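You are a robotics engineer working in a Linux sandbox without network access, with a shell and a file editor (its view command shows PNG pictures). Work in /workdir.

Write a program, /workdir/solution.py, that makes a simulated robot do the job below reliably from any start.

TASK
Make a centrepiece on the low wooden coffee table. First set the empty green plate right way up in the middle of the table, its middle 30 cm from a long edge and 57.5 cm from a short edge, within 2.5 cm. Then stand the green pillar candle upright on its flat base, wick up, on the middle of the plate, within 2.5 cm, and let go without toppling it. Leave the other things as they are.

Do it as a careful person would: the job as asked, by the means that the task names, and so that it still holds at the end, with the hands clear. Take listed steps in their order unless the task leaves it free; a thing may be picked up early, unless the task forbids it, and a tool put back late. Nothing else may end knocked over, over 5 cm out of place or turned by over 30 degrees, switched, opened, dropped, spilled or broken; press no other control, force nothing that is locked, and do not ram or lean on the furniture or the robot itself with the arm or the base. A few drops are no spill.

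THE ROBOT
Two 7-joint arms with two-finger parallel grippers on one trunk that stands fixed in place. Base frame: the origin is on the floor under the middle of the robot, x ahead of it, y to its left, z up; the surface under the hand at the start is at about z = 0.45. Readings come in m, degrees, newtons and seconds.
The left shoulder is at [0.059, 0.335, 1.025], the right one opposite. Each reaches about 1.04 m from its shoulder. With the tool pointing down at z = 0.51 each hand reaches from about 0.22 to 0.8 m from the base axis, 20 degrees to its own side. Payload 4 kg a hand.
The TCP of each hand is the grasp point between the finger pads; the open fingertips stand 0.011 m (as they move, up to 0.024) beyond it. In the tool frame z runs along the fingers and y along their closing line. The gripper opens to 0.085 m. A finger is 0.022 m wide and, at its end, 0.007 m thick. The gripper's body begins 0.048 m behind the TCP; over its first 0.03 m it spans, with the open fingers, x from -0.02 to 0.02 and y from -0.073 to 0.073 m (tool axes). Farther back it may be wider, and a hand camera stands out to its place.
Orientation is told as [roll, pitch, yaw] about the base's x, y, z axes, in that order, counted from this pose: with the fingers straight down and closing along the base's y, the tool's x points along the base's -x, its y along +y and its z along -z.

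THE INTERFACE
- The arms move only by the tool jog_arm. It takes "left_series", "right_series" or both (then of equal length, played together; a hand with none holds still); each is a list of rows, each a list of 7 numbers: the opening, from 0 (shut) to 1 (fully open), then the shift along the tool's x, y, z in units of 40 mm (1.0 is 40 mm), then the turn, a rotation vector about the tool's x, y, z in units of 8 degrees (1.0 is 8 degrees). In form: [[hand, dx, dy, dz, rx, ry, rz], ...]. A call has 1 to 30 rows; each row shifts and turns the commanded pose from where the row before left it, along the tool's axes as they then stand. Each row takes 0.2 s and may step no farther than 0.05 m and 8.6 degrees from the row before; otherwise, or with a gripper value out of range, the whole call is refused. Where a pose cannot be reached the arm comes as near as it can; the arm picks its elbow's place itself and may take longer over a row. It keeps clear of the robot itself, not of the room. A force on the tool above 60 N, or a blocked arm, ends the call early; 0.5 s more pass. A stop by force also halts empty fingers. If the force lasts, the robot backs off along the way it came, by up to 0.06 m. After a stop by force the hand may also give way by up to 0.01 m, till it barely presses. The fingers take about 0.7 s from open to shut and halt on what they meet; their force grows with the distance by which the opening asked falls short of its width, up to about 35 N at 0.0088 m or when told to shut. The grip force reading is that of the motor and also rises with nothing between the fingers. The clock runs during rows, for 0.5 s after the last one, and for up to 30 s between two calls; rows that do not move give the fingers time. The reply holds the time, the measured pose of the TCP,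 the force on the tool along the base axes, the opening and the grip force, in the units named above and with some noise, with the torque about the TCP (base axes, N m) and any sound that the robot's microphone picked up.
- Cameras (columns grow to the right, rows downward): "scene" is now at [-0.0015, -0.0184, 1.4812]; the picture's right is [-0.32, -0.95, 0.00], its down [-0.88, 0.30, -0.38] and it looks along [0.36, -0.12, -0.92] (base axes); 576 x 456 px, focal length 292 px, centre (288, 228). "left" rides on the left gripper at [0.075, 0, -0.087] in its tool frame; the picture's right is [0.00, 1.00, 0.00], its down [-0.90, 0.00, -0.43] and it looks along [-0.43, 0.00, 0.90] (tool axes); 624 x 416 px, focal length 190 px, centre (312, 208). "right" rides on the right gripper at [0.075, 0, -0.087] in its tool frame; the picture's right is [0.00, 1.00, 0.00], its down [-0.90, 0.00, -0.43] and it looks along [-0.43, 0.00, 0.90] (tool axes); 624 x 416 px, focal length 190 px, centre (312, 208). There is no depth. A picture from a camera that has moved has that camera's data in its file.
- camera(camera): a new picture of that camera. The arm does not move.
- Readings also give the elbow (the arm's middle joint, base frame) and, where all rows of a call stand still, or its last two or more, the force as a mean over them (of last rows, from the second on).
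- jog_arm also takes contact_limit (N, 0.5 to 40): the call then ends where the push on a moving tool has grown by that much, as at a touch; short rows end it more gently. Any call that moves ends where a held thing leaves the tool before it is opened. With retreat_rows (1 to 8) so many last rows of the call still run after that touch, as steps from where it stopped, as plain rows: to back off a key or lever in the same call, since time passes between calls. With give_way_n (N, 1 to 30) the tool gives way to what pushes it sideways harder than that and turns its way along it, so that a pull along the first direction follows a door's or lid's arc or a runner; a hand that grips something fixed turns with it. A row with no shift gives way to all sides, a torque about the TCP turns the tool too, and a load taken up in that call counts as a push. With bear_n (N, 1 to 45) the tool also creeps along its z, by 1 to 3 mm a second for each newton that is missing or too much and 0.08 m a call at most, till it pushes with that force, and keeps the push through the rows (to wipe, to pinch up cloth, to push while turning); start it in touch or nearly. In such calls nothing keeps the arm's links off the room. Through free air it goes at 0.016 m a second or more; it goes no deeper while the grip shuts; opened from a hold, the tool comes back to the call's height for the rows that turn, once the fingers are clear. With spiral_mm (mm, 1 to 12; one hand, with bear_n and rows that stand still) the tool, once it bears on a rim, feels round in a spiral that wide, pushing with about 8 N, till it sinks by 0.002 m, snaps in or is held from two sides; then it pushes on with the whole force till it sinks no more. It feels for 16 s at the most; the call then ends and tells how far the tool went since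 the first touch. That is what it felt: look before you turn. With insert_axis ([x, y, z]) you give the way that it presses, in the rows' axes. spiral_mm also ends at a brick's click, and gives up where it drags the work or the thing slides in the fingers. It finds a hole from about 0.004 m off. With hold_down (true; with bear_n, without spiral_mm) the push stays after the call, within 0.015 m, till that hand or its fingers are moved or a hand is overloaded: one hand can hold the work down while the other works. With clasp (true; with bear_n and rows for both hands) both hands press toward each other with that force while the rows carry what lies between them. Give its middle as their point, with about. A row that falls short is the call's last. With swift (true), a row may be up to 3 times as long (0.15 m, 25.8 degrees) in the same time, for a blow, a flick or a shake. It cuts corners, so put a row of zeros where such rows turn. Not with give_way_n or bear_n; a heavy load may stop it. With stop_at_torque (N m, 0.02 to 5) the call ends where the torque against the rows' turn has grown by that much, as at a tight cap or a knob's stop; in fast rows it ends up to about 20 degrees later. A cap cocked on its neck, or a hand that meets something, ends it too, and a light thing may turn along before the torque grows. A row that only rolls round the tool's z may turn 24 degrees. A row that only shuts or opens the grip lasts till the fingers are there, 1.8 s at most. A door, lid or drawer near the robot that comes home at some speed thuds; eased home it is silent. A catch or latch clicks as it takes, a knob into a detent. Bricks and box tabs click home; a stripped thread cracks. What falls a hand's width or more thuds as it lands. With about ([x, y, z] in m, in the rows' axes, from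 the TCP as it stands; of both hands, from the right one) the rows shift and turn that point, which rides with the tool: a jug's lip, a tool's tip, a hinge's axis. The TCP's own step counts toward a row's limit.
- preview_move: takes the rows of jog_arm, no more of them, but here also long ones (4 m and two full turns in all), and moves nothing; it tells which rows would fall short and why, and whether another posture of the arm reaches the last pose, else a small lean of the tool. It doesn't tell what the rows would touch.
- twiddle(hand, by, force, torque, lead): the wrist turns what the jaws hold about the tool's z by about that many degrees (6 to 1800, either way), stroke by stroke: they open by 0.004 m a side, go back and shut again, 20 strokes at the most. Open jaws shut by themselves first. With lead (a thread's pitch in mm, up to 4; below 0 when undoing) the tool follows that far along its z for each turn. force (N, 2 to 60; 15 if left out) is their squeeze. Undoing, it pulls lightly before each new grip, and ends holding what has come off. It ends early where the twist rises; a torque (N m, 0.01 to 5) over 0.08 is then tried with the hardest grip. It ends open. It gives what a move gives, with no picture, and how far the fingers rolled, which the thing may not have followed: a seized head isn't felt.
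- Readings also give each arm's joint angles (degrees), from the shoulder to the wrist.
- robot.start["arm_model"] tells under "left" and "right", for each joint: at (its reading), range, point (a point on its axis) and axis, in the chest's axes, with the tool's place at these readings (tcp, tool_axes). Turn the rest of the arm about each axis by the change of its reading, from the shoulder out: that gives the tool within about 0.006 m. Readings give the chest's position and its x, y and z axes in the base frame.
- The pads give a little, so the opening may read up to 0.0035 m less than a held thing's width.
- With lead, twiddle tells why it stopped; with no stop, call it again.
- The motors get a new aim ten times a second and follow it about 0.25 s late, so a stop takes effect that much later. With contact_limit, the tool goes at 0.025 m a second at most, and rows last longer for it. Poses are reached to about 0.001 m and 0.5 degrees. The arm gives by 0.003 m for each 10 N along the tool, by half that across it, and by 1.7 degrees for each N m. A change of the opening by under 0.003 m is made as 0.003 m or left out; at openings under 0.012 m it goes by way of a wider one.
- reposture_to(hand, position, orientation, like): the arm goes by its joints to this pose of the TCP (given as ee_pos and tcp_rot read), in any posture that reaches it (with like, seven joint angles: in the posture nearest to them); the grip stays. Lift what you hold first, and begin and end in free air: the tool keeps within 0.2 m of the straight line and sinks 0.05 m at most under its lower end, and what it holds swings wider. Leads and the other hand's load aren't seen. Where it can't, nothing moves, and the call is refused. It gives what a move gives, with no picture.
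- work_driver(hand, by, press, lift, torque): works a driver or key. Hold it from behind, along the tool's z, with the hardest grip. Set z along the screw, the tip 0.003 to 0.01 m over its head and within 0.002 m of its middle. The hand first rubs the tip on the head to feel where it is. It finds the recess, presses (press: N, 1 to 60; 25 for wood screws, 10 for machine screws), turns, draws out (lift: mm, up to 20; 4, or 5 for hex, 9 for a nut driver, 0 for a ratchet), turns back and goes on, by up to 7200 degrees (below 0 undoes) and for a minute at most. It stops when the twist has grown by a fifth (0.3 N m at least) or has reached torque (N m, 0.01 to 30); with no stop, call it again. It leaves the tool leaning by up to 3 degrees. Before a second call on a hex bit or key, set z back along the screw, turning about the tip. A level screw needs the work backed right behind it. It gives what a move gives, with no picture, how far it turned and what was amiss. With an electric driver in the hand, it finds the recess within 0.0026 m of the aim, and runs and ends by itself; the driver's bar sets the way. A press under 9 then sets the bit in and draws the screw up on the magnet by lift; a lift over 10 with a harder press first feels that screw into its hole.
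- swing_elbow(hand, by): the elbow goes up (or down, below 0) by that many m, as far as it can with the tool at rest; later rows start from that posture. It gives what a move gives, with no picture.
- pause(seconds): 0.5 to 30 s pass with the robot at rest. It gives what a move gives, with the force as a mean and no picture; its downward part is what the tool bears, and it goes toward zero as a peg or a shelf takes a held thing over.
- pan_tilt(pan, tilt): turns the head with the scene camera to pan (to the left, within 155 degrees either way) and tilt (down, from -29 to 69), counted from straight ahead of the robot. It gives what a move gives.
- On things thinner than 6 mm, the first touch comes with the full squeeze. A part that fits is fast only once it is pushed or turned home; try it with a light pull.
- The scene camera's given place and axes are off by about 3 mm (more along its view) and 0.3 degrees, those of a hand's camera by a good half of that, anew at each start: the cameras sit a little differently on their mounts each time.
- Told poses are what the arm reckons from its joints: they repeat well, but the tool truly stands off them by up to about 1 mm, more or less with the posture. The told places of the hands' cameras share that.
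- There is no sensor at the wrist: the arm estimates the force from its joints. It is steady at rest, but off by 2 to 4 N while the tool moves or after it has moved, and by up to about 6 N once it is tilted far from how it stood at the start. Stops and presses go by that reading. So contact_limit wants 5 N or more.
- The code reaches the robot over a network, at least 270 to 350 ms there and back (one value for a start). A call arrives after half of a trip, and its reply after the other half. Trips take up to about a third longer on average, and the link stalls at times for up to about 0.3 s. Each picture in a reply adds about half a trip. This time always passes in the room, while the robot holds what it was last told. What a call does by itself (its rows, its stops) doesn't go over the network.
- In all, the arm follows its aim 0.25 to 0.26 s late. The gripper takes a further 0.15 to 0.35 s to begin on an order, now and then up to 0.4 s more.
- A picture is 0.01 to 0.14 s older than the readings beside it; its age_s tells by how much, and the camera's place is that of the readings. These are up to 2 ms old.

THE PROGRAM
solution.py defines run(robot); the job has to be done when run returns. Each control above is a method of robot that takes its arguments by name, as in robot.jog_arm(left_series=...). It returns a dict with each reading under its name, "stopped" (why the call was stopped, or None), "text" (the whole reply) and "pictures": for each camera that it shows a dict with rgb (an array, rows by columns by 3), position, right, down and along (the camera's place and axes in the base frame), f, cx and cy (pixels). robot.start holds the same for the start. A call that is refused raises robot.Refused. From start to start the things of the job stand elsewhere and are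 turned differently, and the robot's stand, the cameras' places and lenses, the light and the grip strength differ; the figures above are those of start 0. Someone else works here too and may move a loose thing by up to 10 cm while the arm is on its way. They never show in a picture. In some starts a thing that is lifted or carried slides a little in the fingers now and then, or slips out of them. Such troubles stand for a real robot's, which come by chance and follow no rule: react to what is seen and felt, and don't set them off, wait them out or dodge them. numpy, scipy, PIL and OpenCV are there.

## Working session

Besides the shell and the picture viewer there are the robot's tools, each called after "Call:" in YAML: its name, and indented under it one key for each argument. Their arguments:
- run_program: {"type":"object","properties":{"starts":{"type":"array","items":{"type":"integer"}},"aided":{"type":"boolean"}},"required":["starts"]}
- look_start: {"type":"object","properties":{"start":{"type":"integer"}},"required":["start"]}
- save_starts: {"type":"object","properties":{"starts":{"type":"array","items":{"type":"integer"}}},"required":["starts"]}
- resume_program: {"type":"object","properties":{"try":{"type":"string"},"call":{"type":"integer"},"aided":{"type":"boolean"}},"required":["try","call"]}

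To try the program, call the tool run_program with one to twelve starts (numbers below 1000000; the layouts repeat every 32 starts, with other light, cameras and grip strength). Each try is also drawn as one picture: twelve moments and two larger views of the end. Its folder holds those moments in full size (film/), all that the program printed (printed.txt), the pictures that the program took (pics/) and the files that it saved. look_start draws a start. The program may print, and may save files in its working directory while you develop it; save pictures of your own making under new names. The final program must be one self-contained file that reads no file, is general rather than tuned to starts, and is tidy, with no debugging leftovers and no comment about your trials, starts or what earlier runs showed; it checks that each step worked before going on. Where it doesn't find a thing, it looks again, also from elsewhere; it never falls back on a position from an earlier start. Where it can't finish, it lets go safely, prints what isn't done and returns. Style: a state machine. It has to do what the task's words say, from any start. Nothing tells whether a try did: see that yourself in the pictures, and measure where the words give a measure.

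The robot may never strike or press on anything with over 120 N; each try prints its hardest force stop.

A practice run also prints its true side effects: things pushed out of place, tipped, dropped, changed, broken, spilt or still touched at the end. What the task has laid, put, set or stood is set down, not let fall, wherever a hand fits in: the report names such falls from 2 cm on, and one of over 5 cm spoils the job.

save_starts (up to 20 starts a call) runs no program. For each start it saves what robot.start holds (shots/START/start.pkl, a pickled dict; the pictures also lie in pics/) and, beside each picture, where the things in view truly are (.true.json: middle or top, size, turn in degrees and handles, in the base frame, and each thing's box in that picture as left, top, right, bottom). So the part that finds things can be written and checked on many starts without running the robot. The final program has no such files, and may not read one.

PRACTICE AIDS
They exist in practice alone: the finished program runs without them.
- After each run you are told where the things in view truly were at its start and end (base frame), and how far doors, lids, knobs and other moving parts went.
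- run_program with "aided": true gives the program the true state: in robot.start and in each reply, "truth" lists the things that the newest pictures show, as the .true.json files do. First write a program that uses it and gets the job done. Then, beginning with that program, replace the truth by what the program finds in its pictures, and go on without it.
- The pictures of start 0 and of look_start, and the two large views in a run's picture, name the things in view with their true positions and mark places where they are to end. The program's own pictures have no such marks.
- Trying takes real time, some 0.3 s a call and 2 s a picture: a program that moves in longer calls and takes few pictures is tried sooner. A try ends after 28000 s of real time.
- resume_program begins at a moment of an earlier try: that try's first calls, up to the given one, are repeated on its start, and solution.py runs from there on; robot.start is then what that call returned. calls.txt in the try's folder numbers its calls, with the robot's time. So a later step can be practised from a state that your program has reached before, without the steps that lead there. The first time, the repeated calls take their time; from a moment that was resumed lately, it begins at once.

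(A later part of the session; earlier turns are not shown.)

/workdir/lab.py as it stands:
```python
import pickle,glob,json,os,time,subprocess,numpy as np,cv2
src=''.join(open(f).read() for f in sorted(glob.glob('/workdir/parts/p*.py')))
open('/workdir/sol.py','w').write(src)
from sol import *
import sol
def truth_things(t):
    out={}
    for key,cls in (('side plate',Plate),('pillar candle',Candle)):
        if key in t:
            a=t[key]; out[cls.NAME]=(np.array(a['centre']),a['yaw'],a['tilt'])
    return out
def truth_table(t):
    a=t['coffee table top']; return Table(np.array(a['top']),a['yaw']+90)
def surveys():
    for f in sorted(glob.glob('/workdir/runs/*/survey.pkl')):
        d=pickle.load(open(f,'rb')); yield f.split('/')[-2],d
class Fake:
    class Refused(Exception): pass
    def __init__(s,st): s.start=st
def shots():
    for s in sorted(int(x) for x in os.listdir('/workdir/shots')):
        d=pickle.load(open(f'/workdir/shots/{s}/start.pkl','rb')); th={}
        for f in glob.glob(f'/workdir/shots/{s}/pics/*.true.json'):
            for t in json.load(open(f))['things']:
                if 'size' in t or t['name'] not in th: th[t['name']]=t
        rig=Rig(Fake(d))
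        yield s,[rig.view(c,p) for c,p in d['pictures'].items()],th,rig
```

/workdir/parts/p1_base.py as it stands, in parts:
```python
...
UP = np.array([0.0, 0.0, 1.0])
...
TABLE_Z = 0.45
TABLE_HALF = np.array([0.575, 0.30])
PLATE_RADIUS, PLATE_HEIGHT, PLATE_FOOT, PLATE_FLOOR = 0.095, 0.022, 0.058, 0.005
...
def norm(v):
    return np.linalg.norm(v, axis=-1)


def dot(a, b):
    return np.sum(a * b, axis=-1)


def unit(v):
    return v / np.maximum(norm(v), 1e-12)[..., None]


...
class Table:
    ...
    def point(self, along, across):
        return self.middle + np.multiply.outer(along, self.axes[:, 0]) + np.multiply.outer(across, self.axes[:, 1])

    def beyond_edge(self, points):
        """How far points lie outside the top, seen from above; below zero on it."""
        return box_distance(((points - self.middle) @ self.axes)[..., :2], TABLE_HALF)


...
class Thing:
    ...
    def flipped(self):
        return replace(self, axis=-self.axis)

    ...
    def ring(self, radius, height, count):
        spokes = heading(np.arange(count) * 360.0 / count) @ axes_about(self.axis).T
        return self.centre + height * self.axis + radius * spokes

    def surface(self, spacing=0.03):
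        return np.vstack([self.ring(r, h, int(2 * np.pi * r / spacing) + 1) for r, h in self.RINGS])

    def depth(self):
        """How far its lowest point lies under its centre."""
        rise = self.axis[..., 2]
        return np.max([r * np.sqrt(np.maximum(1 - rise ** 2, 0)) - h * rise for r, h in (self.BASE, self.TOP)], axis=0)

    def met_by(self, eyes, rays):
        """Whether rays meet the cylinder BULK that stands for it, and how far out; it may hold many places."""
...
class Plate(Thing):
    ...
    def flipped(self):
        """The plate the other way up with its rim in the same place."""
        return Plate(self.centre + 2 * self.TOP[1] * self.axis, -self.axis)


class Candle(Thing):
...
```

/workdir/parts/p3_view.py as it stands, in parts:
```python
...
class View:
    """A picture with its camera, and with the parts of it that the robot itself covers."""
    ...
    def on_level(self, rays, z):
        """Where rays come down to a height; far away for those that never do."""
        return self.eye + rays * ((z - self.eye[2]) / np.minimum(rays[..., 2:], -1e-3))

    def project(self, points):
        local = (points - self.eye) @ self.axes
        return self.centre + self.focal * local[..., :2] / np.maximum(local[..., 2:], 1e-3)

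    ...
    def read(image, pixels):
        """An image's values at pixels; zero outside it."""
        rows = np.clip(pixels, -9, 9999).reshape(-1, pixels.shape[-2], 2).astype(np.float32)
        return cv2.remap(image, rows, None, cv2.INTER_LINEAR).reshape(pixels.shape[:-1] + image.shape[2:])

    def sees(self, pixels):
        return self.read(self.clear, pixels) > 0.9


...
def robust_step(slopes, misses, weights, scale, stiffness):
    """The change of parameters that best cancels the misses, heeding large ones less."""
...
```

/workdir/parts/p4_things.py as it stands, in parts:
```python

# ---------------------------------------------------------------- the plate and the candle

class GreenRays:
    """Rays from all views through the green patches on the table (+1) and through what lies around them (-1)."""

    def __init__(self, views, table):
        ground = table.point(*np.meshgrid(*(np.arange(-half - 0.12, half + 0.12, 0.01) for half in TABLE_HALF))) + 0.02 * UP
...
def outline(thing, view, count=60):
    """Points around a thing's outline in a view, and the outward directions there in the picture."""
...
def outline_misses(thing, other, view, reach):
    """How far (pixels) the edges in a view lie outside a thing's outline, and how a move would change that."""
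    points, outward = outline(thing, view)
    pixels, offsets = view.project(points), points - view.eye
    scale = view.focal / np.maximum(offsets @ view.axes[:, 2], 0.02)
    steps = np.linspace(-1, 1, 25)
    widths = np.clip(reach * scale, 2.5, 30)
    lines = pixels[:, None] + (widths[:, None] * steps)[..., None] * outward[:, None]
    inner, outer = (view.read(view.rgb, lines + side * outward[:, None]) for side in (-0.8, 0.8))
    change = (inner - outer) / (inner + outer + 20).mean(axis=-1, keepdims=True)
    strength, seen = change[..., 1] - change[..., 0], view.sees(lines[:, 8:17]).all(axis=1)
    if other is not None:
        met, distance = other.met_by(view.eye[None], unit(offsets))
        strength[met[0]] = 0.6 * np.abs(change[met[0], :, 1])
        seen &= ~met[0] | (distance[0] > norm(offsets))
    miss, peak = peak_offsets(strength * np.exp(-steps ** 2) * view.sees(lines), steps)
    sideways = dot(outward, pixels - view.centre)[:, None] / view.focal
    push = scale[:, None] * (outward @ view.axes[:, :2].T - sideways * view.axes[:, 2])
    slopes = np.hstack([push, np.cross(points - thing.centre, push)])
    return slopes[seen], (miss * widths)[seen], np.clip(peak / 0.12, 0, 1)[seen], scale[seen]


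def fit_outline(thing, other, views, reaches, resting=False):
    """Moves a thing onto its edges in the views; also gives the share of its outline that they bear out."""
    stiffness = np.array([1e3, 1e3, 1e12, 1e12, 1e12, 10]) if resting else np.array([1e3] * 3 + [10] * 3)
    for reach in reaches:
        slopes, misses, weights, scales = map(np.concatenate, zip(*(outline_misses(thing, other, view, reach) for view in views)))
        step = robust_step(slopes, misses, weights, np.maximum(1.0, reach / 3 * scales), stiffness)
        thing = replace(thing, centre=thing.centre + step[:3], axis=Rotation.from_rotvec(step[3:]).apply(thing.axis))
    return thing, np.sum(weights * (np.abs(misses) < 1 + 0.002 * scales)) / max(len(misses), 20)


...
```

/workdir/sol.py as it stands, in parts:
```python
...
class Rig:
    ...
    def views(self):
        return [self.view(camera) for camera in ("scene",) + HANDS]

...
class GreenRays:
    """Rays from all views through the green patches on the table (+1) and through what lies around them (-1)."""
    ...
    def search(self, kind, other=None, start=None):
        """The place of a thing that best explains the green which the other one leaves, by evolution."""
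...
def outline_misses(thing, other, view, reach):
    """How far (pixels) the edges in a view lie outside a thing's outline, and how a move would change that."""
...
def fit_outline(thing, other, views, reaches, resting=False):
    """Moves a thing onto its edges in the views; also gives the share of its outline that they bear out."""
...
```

```bash
cd /workdir; cat > t4.py <<'E'
from lab import *
maps=[]
for n,d in surveys():
    vs=[View(*r) for r in d['survey']]; T=truth_table(d['truth']); tt=truth_things(d['truth'])
    g=GreenRays(vs,T); p=g.search(Plate); c=g.search(Candle,p); p=g.search(Plate,c,p); c=g.search(Candle,p,c)
    R=(.012,.012,.008,.008,.005,.005)
    p,sp=fit_outline(p,c,vs,R); c,sc=fit_outline(c,p,vs,R)
    if tt['plate'][2]==0:
        p0=Plate(tt['plate'][0],UP); c0=Candle(tt['candle'][0],c.axis)
        print(n,[round(float(np.median(outline_misses(p0,c0,v,.005)[1])),2) for v in vs],[round(float(np.median(outline_misses(c0,p0,v,.005)[1])),2) for v in vs])
        p=p0
    rim=p.centre+p.TOP[1]*p.axis; q=Plate(rim,p.axis)
    rs=np.arange(.04,.0801,.001); hs=np.arange(-.03,.0301,.002); M=np.zeros((len(hs),len(rs)-2))
    for i,h in enumerate(hs):
        L=np.array([q.ring(r,h,48) for r in rs])
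        for v in vs:
            px=v.project(L); G=np.log(v.read(v.rgb,px)[...,1]+10); S=np.abs(G[2:]-G[:-2])
            ok=v.sees(px).all(0)&~c.met_by(v.eye[None],unit(L[20]-v.eye))[0][0]
            M[i]+=np.minimum(S,0.1)[:,ok].sum(1)/max(ok.sum(),30)
    im=cv2.applyColorMap((M/M.max()*255).astype(np.uint8)[::-1],cv2.COLORMAP_JET); im=cv2.resize(im,None,fx=10,fy=8,interpolation=0); cv2.putText(im,n,(5,15),0,.5,(255,255,255)); maps.append(im)
cv2.imwrite('v/t.png',np.vstack([np.hstack(maps[i:i+4]) for i in range(0,16,4)]))
E
python t4.py
```

```text
013_start21 [-0.45, -0.44, -0.23, -0.35, -0.23, -0.37, -0.2] [-0.45, -0.29, -0.39, -0.36, -0.23, -0.32, 0.09]
014_start21 [-0.38, -0.4, -0.38, -0.47, -0.31, -0.28, -0.08] [-0.23, -0.34, -0.17, -0.65, -0.34, -0.47, 0.04]
015_start1 [-0.55, -0.43, -0.75, -0.9, -0.49, -0.42, 0.15] [0.13, 0.11, 0.02, 0.22, -0.04, 0.28, -0.4]
015_start12 [-0.21, -0.37, -0.27, -0.5, -0.3, -0.17, -0.41] [-0.04, -0.16, -0.19, 0.1, 0.06, -0.12, 0.36]
015_start15 [-0.44, -0.09, -0.47, -0.14, -0.57, -0.05, -0.2] [-0.53, -0.21, -0.56, -0.02, -0.32, -0.28, -0.1]
015_start17 [-0.28, -0.35, -0.34, -0.38, -0.19, -0.38, -0.34] [-0.26, -0.24, -0.4, -0.18, -0.32, -0.32, -0.48]
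015_start20 [-0.51, -0.41, -0.39, -0.38, 0.02, -0.27, -0.35] [-0.41, -0.15, -0.39, -0.2, -0.37, -0.12, -0.17]
015_start24 [-0.33, -0.42, -0.34, -0.5, -0.36, -0.47, -0.19] [-0.17, -0.28, -0.69, -0.19, -0.5, -0.27, -0.37]
015_start29 [-0.57, -0.18, -0.63, -0.38, -0.78, -0.16, -0.02] [-0.18, -0.17, -0.39, -0.28, 0.05, -0.19, -0.22]
015_start43 [0.43, -0.33, 0.52, -0.37, -0.47, -0.47, -0.3] [-0.16, -0.23, -0.22, -0.0, -0.27, -0.13, -0.74]
015_start53 [-0.09, -0.26, -0.49, -0.25, -0.31, -0.25, -0.23] [-0.36, -0.13, -0.2, -0.33, -0.31, -0.24, -0.29]
015_start7 [-0.42, -0.09, -0.47, -0.37, -0.47, -0.12, -0.18] [-0.21, -0.29, -0.41, -0.17, -0.44, -0.18, -0.05]
015_start9 [-0.22, -0.28, 0.05, -0.2, -0.04, -0.06, 0.21] [-0.13, -0.17, -0.29, -0.45, -0.2, -0.34, -0.51]
```

View /workdir/v/t.png

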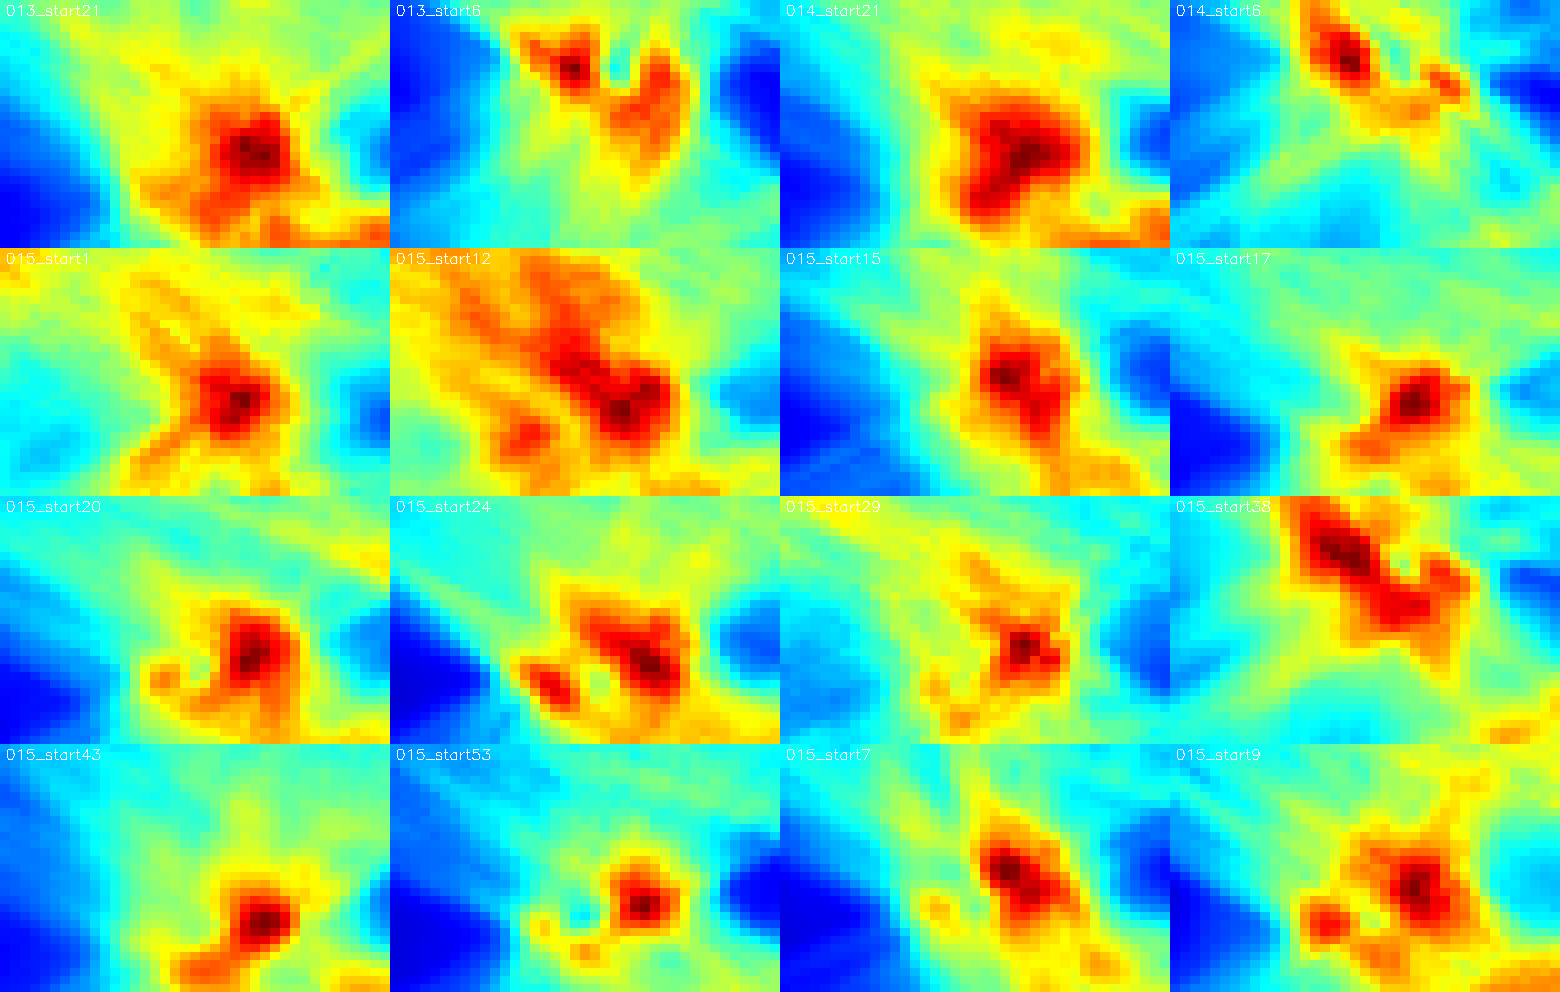

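```bash
cd /workdir; python - <<'E'
s=open('parts/p4_things.py').read()
s=s.replace("return slopes[seen], (miss * widths)[seen],","return slopes[seen], (miss * widths + EDGE_SHRINK)[seen],")
s=s.replace("plate and the candle\n\n","plate and the candle\n\nEDGE_SHRINK = 0.33  # pixels by which a dark thing on bright wood looks too small\n\n\n",1)
a=s.index("def fit_outline")
s=s[:a]+'''def fit_outline(thing, other, views, resting=False):
    """Moves a thing onto its edges in the views; also gives the share of its outline that they bear out."""
    stiffness = [1e3, 1e3, 1e12, 1e12, 1e12, 10] if resting else [1e3] * 3 + [10] * 3
    for reach in (0.014, 0.014, 0.009, 0.009, 0.005, 0.005):
        found = [outline_misses(thing, other, view, reach) for view in views]
        slopes, misses, weights, scales = map(np.concatenate, zip(*found))
        step = robust_step(slopes, misses, weights, np.maximum(1.0, reach / 3 * scales), stiffness)
        thing = replace(thing, centre=thing.centre + step[:3], axis=Rotation.from_rotvec(step[3:]).apply(thing.axis))
    return thing, np.sum(weights * (np.abs(misses) < 1 + 0.002 * scales)) / max(len(misses), 20)


def at_rest(thing, other):
    """The nearest place in which a thing lies or stands squarely on the table or in the plate."""
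    lying = abs(thing.axis[2]) < 0.7
    square = replace(thing, axis=unit(thing.axis * ([1, 1, 0] if lying else UP)))
    in_plate = isinstance(other, Plate) and other.tilt < 5 and norm((thing.centre - other.centre)[:2]) < 0.03
    floor = TABLE_Z + (PLATE_FLOOR if in_plate and not lying else 0)
    return replace(square, centre=np.append(thing.centre[:2], floor + square.depth()))


def locate(thing, other, views):
    """Fits a thing that is not held, as resting squarely if the views allow that; None if it is not there."""
    free, share = fit_outline(thing, other, views)
    rest = at_rest(free, other)
    if abs(rest.centre[2] - free.centre[2]) < 0.01 and dot(rest.axis, free.axis) > 0.98:
        rest, rest_share = fit_outline(rest, other, views, resting=True)
        if rest_share > max(share - 0.08, 0.5):
            return rest
    return free if share > 0.5 else None


def ring_contrast(plate, radius, height, candle, views):
    """How clearly a ring about the plate's axis shows as an edge in the views."""
    circles = np.array([plate.ring(radius + out, height, 48) for out in np.linspace(-0.002, 0.002, 3)])
    total = 0.0
    for view in views:
        pixels = view.project(circles)
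        seen = view.sees(pixels).all(axis=0) & ~candle.met_by(view.eye[None], unit(circles[1] - view.eye))[0][0]
        steps = np.abs(np.diff(np.log(view.read(view.rgb, pixels)[..., 1] + 10), axis=0))
        total += np.minimum(steps, 0.1)[:, seen].sum() / max(seen.sum(), 30)
    return total


def right_way(plate, candle, views):
    """The plate with its true side up: by its rim's height if it lies flat, else by its well or its foot showing."""
    plate = plate if plate.axis[2] > 0 else plate.flipped()
    if plate.tilt < 6:
        upright = plate.centre[2] + plate.TOP[1] > TABLE_Z + PLATE_HEIGHT / 2
    else:
        upright = ring_contrast(plate, 0.065, 0.003, candle, views) > ring_contrast(plate, 0.058, 0.026, candle, views)
    return plate if upright else plate.flipped()


def find_things(views, table):
    """The plate and the candle, each None if it is not found. Which end has the wick is left open."""
    green = GreenRays(views, table)
    if len(green.seeds) == 0:
        return None, None
    plate = green.search(Plate)
    candle = green.search(Candle, plate)
    plate = green.search(Plate, candle, plate)
    candle = green.search(Candle, plate, candle)
    plate = locate(right_way(fit_outline(plate, candle, views)[0], candle, views), candle, views)
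    return plate, locate(candle if candle.axis[2] > 0 else candle.flipped(), plate, views)
'''
open('parts/p4_things.py','w').write(s)
E
cat > parts/p5_space.py <<'E'


# ---------------------------------------------------------------- what else is in the way

CELL = 0.01
GRID_HALF = TABLE_HALF + 0.15


def grid_over(table, height):
    """The points of a grid over the table, indexed along it, across it and upward."""
    along, across = (np.arange(-half, half + CELL / 2, CELL) for half in GRID_HALF)
    ground = table.point(*np.meshgrid(along, across, indexing="ij"))
    return ground[:, :, None] + np.arange(0, height, CELL)[:, None] * UP


def find_clutter(views, table, things):
    """The height of the other things over each cell of the table: space where hardly a view sees bare wood."""
    points = grid_over(table, 0.4)
    votes, voters = np.zeros((2,) + points.shape[:-1])
    for view in views:
        height, width = view.green.shape
        rays = view.rays(np.dstack(np.meshgrid(np.arange(width), np.arange(height))))
        on_top = table.beyond_edge(view.on_level(rays, TABLE_Z)) < -0.012
        known = np.zeros((height, width), np.uint8)
        for thing in things:
            cv2.fillConvexPoly(known, np.int32(view.project(outline(thing, view)[0]).round()), 1)
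        telling = view.clear * (1 - cv2.dilate(known, np.ones((5, 5), np.uint8)))
        if (on_top * telling).sum() < 500:
            continue
        wood = np.percentile(view.warmth[on_top * telling > 0.9], 70)
        foreign = (view.warmth > 1.3 * wood) | on_top & (view.warmth < 0.72 * wood)
        pixels = view.project(points)
        counts = view.read(telling, pixels) > 0.9
        voters += counts
        votes += counts & (view.read(np.float32(foreign), pixels) > 0.3)
        DEBUG.setdefault('f',[]).append(np.dstack([foreign*255,telling*100,known*255]).astype(np.uint8))
    filled = (votes >= 3) & (votes >= 0.7 * voters) & (table.beyond_edge(points) < 0.05)
    return np.max(filled * (points[..., 2] - TABLE_Z + CELL), axis=2)
DEBUG={}
E
cat > t_things.py <<'E'
from lab import *
def err(th,t):
    if th is None: return 'None'
    c,yaw,tilt=t
    s=f"{np.round((th.centre-c)*1000,1)} tilt {th.tilt:.1f}/{tilt}"
    if th.NAME=='candle': s+=f" yaw {(np.degrees(np.arctan2(th.axis[1],th.axis[0]))-yaw+180)%180-90:.1f}"
    return s
if __name__=='__main__':
  ims=[]
  for n,d in surveys():
    vs=[View(*r) for r in d['survey']]; T=truth_table(d['truth']); tt=truth_things(d['truth'])
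    t0=time.time(); p,c=find_things(vs,T); t1=time.time(); sol.DEBUG.clear()
    H=find_clutter(vs,T,[p,c])
    print(n,round(t1-t0,1),round(time.time()-t1,1),'P',err(p,tt['plate']),'C',err(c,tt['candle']))
    im=cv2.applyColorMap(np.clip(H/.32*255,0,255).astype(np.uint8).T,cv2.COLORMAP_TURBO); im=cv2.resize(im,None,fx=3,fy=3,interpolation=0)
    def px(q): return tuple(int(x) for x in ((((q-T.middle)@T.axes)[:2]+GRID_HALF)/CELL+.5)*3)
    for th in (p,c):
        for q in th.surface(0.01): cv2.circle(im,px(q),0,(0,255,0))
    if 'food can' in d['truth']: cv2.circle(im,px(np.array(d['truth']['food can']['centre'])),11,(255,255,255))
    cv2.putText(im,n,(5,15),0,.5,(255,255,255)); ims.append(im)
    if n=='015_start1': cv2.imwrite('v/f.png',np.vstack([np.hstack(sol.DEBUG['f'][i:i+3]) for i in (0,3)]))
  cv2.imwrite('v/t.png',np.vstack([np.hstack(ims[i:i+4]) for i in range(0,16,4)]))
  for s,vs,t,rig in shots():
    T=truth_table(t); tt=truth_things(t); p,c=find_things(vs,T); print(s,'P',err(p,tt['plate']),'C',err(c,tt['candle']))
E
python t_things.py
```

```text
013_start21 0.7 0.6 P [ 0.6  1.2 -0. ] tilt 0.0/0 C [ 1.9  1.2 -0. ] tilt 90.0/90 yaw 0.2
013_start6 0.4 0.6 P [-2.5  0.9  1.9] tilt 158.0/158 C [-3.2  0.8  1. ] tilt 90.0/90 yaw 0.0
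014_start21 0.5 0.6 P [-1.4  4.2 -0. ] tilt 0.0/0 C [-0.   1.3  0. ] tilt 90.0/90 yaw 0.1
014_start6 0.4 0.6 P [-1.9  1.1  3.2] tilt 158.6/158 C [-2.   0.6  1. ] tilt 90.0/90 yaw 0.9
015_start1 0.3 0.5 P [-0.   5.5 -0. ] tilt 0.0/0 C [-0.2  4.6  1.1] tilt 82.0/99 yaw 1.9
015_start12 0.3 0.6 P [ 2.3  1.3 -0. ] tilt 0.0/0 C [1.8 1.9 0. ] tilt 81.0/100 yaw 2.4
015_start15 0.6 0.5 P [-0.2  2.5 -0. ] tilt 0.0/0 C [-1.3  3.3  0. ] tilt 90.0/90 yaw -1.0
015_start17 0.6 0.6 P [-0.9 -1.  -0. ] tilt 0.0/0 C [-1.4 -1.3 -0. ] tilt 90.0/90 yaw 0.5
015_start20 0.5 0.5 P [ 1.7 -0.2 -0. ] tilt 0.0/0 C [1.3 0.5 0. ] tilt 90.0/90 yaw 0.7
015_start24 0.5 0.6 P [-1.9 -0.  -0. ] tilt 0.0/0 C [-1.   1.9 -0. ] tilt 90.0/90 yaw 0.4
015_start29 0.3 0.6 P [-0.7  1.  -0. ] tilt 0.0/0 C [-0.6  1.7 -2.1] tilt 79.5/101 yaw 2.8
015_start38 0.4 0.5 P [-1.3  0.8  0.6] tilt 158.6/158 C [-2.1  2.   1. ] tilt 90.0/90 yaw 0.1
015_start43 0.5 0.5 P [ 1.7  3.6 -8.5] tilt 1.6/0 C [ 0.6  2.4 -0. ] tilt 90.0/90 yaw 0.5
015_start53 0.5 0.6 P [ 0.9  0.6 -0. ] tilt 0.0/0 C [ 2.3 -0.9 -0. ] tilt 90.0/90 yaw -0.0
015_start7 0.5 0.6 P [ 0.2  0.8 -0. ] tilt 0.0/0 C [-0.6  1.7  0. ] tilt 90.0/90 yaw -0.0
015_start9 0.6 0.6 P [ 1.3 -1.7 -0. ] tilt 0.0/0 C [ 0.9 -1.6 -0. ] tilt 90.0/90 yaw -0.2
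0 P [-0.4  1.3 -6.5] tilt 1.4/0 C [-2.2  1.1  0. ] tilt 90.0/90 yaw 0.6
1 P [ 2.6 -0.7 -8.3] tilt 2.7/0 C [  2.5  -1.  -13. ] tilt 90.0/99 yaw 3.5
2 P [ 0.5  0.4 -0. ] tilt 0.0/0 C [-1.4  1.3 -0. ] tilt 90.0/90 yaw -1.7
3 P [ 2.1  0.1 -0. ] tilt 0.0/0 C [2.4 1.7 0. ] tilt 90.0/90 yaw 0.2
4 P [-5.3 -1.5 -0. ] tilt 0.0/0 C [-4.3 -1.2 -0. ] tilt 90.0/90 yaw 0.7
6 P [-2.2  0.2  1.8] tilt 158.8/158 C [-4.  2.  1.] tilt 90.0/90 yaw -2.3
7 P [-2.1  0.1 -0. ] tilt 0.0/0 C [-0.8  1.6  0. ] tilt 90.0/90 yaw -0.2
8 P [-3.1 -3.  -0. ] tilt 0.0/0 C [-2.1  0.4  0. ] tilt 90.0/90 yaw 0.5
9 P [-1.  -3.7  9.4] tilt 175.5/0 C [-1.3 -1.3 -0. ] tilt 90.0/90 yaw -0.7
10 P [ 1.1  2.7 -0. ] tilt 0.0/0 C [ 2.9  0.6 -0. ] tilt 90.0/90 yaw -1.2
11 P [-2.9 -2.2 -0. ] tilt 0.0/0 C [-0.7 -2.8  0. ] tilt 90.0/90 yaw -0.2
12 P [-1.2  1.5 -0. ] tilt 0.0/0 C [-1.5  0.8 -1.7] tilt 80.7/100 yaw 2.4
13 P [ 2.  -1.1 -0. ] tilt 0.0/0 C [2.5 0.8 0. ] tilt 90.0/90 yaw 0.2
14 P [-1.6  3.4  0. ] tilt 0.0/0 C [-0.6  4.3  0. ] tilt 90.0/90 yaw 0.0
15 P [ 0.3  1.4 -0. ] tilt 0.0/0 C [ 0.5  2.1 -0. ] tilt 90.0/90 yaw 1.3
16 P [-2.7  3.1 -0. ] tilt 0.0/0 C [-2.   3.7 -0. ] tilt 90.0/90 yaw -0.2
17 P [-1.3  1.1 -0. ] tilt 0.0/0 C [-1.4  2.3  0. ] tilt 90.0/90 yaw 0.4
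18 P [ 0.7 -3.  -0. ] tilt 0.0/0 C [ 1.2  1.2 -0. ] tilt 90.0/90 yaw 0.6
19 P [-1.5 -0.8 -0. ] tilt 0.0/0 C [ 0.2  3.9 -0. ] tilt 90.0/90 yaw 0.4
20 P [-1.5  1.4 -0. ] tilt 0.0/0 C [-0.9  2.1 -0. ] tilt 90.0/90 yaw 0.4
21 P [-0.5  3.2 -0. ] tilt 0.0/0 C [ 3.9 -0.  -0. ] tilt 90.0/90 yaw 0.4
22 P [-2.  -1.6 -0. ] tilt 0.0/0 C [-1.1  0.9  0. ] tilt 90.0/90 yaw 0.9
24 P [-1.7 -2.4  0. ] tilt 0.0/0 C [0.3 0.  0. ] tilt 90.0/90 yaw -0.0
25 P [ 0.3 -3.  -0. ] tilt 0.0/0 C [-0.5  0.4  0. ] tilt 90.0/90 yaw -0.0
26 P [-2.9  3.2  0. ] tilt 0.0/0 C [-3.5  4.7 -0. ] tilt 90.0/90 yaw -0.3
27 P [-1.4 -1.2 -0. ] tilt 0.0/0 C [-1.7  0.5  0. ] tilt 90.0/90 yaw 0.3
28 P [ 0.1 -1.9 -6.5] tilt 1.0/0 C [ 1.9 -0.9 -0. ] tilt 90.0/90 yaw -0.2
29 P [-1.1 -0.3  0. ] tilt 0.0/0 C [-1.   1.   1.3] tilt 79.5/101 yaw 2.3
30 P [ 1.7 -3.4 -0. ] tilt 0.0/0 C [ 2.3 -0.6 -0. ] tilt 90.0/90 yaw -0.0
32 P [1.4 0.9 0. ] tilt 0.0/0 C [2.4 2.9 0. ] tilt 90.0/90 yaw 0.8
33 P [-1.6  0.4 -0. ] tilt 0.0/0 C [-0.2  0.3 -3.4] tilt 82.3/99 yaw 2.0
38 P [ 2.8  0.9 -1.2] tilt 157.5/158 C [-0.5  4.   1. ] tilt 90.0/90 yaw -5.0
70 P [  6.1  -1.5 -19.3] tilt 21.4/158 C [-6.9  2.7  1. ] tilt 90.0/90 yaw -7.6
```

View /workdir/v/t.png

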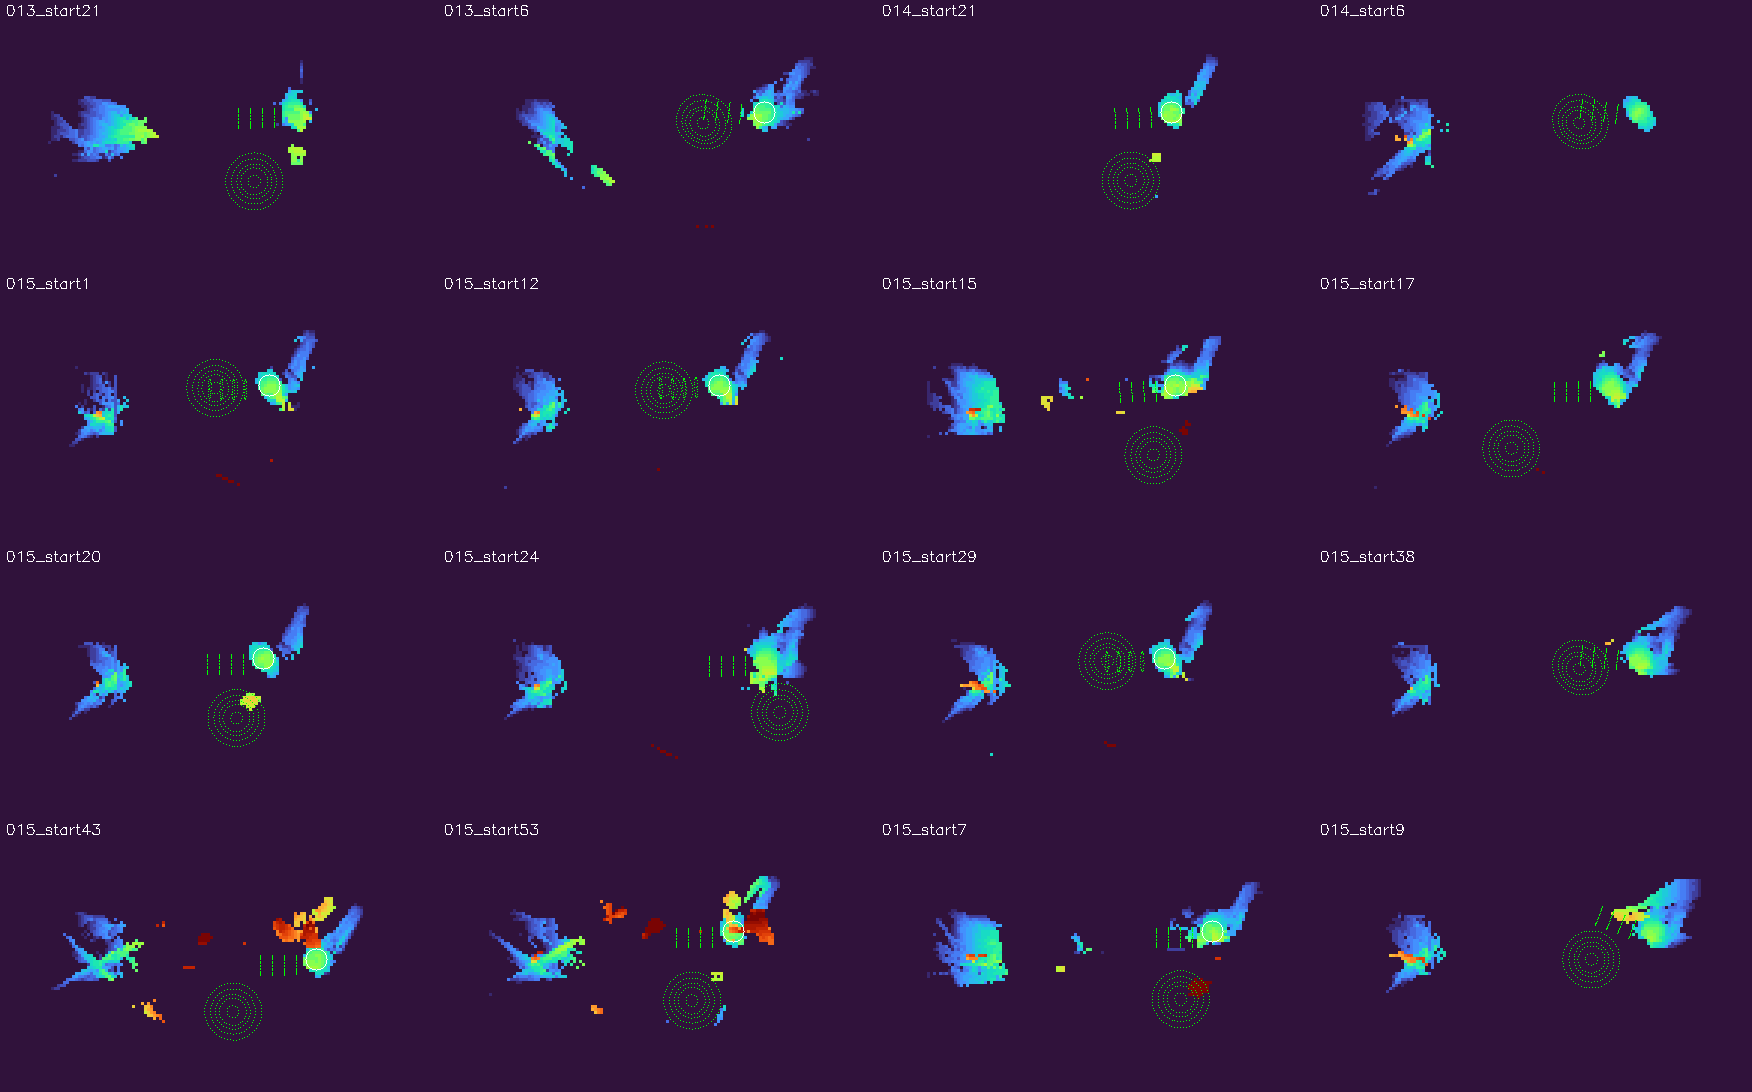

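View /workdir/v/f.png

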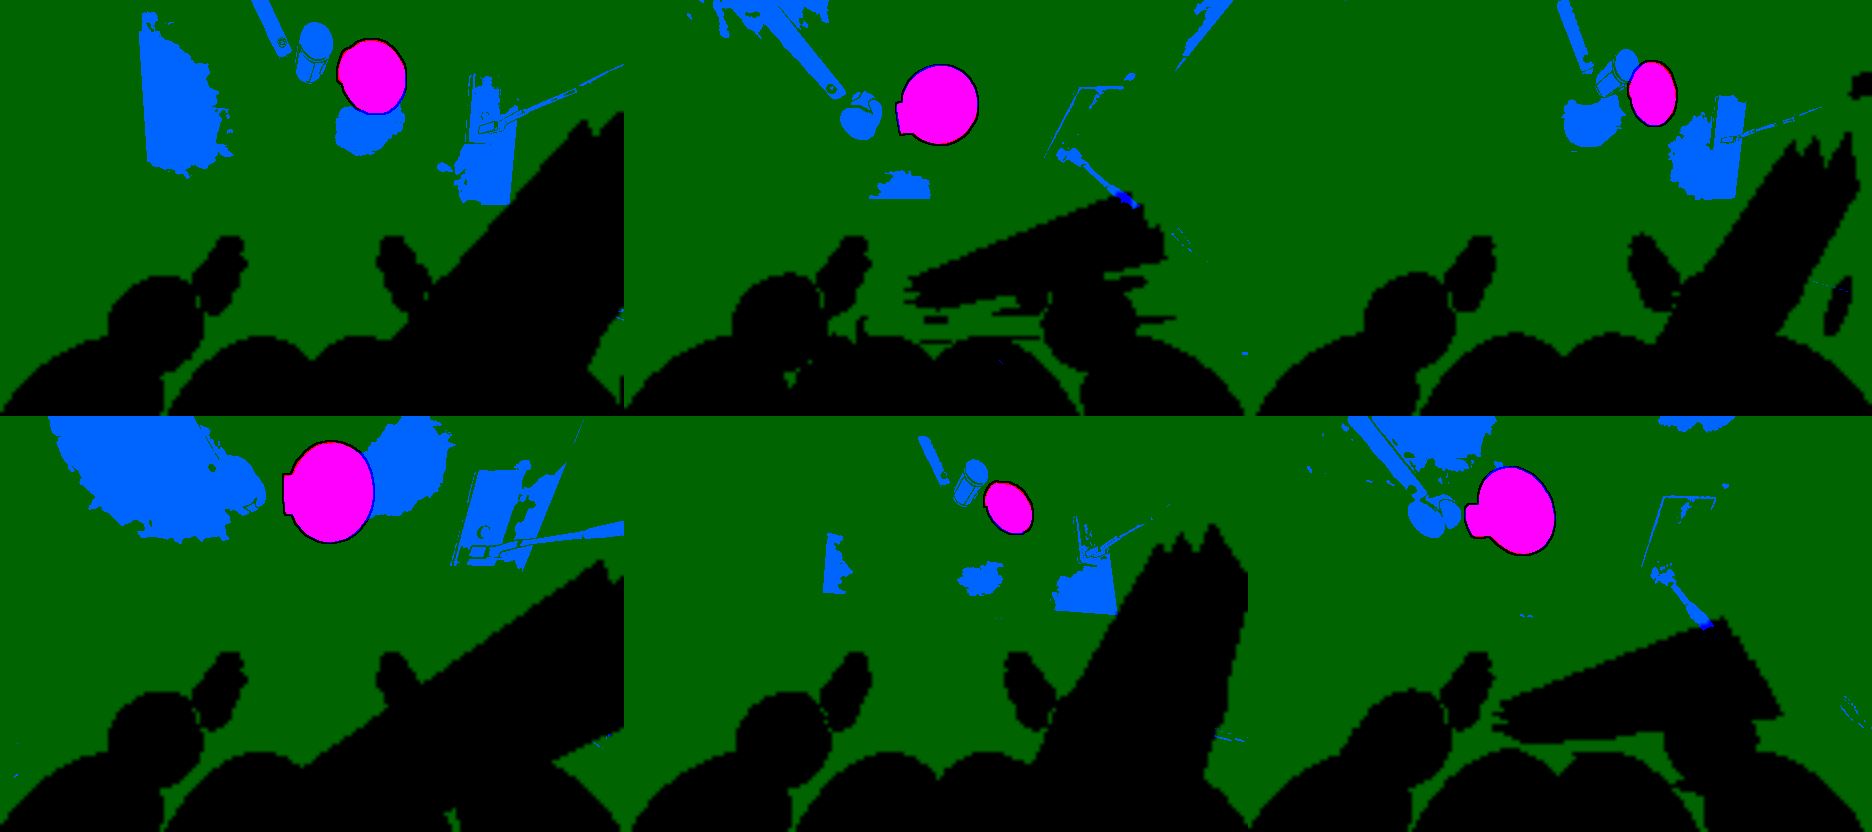

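```bash
cd /workdir; cat > t5.py <<'E'
from lab import *
rows=[]
for n,d in surveys():
    if n not in ('015_start1','015_start53','015_start7','015_start12'): continue
    row=[]
    for i in (0,3,5,6):
        v=View(*d['survey'][i]); L=cv2.GaussianBlur(np.log(v.rgb+25),(0,0),1.0)
        g=np.hypot(cv2.Sobel(L,-1,1,0,scale=1/8),cv2.Sobel(L,-1,0,1,scale=1/8)).max(-1)
        im=(v.rgb[...,::-1]*0.5).astype(np.uint8); im[g>0.04]=(255,0,0); im[g>0.06]=(0,255,0); im[g>0.09]=(255,255,255)
        im=cv2.copyMakeBorder(im,0,0,0,624-im.shape[1],0)[:330]
        row.append(cv2.resize(im,None,fx=.76,fy=.76,interpolation=cv2.INTER_AREA))
    rows.append(np.hstack(row))
cv2.imwrite('v/t.png',np.vstack(rows))
E
python t5.py
```

```text
(no output)
```

View /workdir/v/t.png

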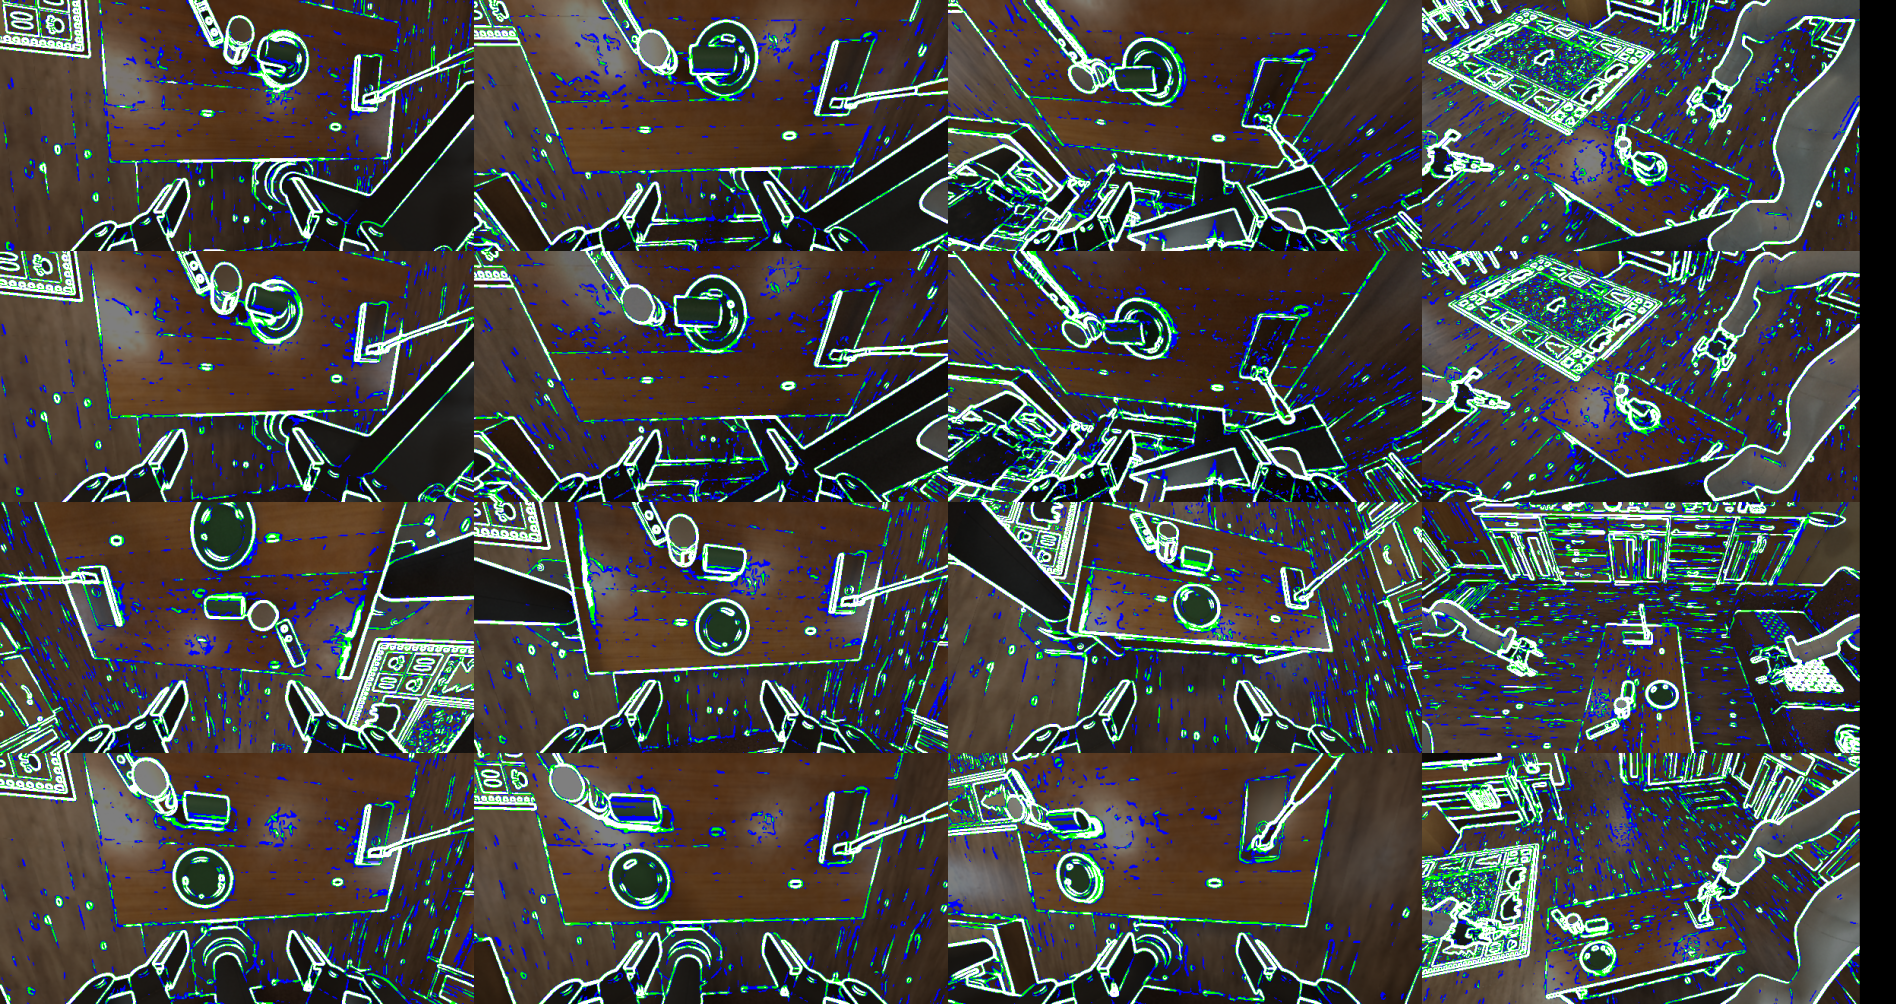

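```bash
cd /workdir; python - <<'E'
s=open('parts/p5_space.py').read()
a=s.index("def find_clutter")
s=s[:a]+'''def find_clutter(views, table, things):
    """The height of the other things over each cell of the table: where most views show a sharp edge."""
    points = grid_over(table, 0.4)
    votes, voters = np.zeros((2,) + points.shape[:-1])
    for view in views:
        shade = cv2.GaussianBlur(np.log(view.rgb + 25), (0, 0), 1.0)
        slope = np.hypot(cv2.Sobel(shade, -1, 1, 0), cv2.Sobel(shade, -1, 0, 1)).max(axis=-1) / 8
        edges = cv2.morphologyEx(np.float32(slope > 0.06), cv2.MORPH_CLOSE, np.ones((9, 9)))
        known = np.zeros_like(edges)
        for thing in things:
            cv2.fillConvexPoly(known, np.int32(view.project(outline(thing, view)[0]).round()), 1)
        pixels = view.project(points)
        telling = view.read(view.clear * (1 - cv2.dilate(known, np.ones((7, 7)))), pixels) > 0.9
        voters += telling
        votes += telling & (view.read(edges, pixels) > 0.3)
    filled = (votes >= 3) & (votes >= 0.75 * voters) & (table.beyond_edge(points) < -0.02)
    DEBUG['raw']=np.max(filled * (points[..., 2] - TABLE_Z + CELL), axis=2)
    parts, _ = ndimage.label(filled, np.ones((3, 3, 3)))
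    real = np.intersect1d(parts[..., :3], np.flatnonzero(np.bincount(parts[..., 1:].ravel()) >= 25))
    heights = np.max((filled & np.isin(parts, real)) * (points[..., 2] - TABLE_Z + CELL / 2), axis=2)
    return ndimage.grey_closing(heights, 5)
DEBUG={}
'''
open('parts/p5_space.py','w').write(s)
s=open('t_things.py').read()
s=s.replace("    if n=='015_start1'","    #").replace("  for s,vs,t,rig in shots():","  for s,vs,t,rig in []:")
s=s.replace("    im=cv2.apply","    H=np.where(H>0,H,-1.*(sol.DEBUG['raw']>0))\n    im=cv2.apply").replace("im=cv2.resize(im,None,fx=3","im[H.T<0]=110; im=cv2.resize(im,None,fx=3")
open('t_things.py','w').write(s)
E
python t_things.py >/dev/null
```

```text
(no output)
```

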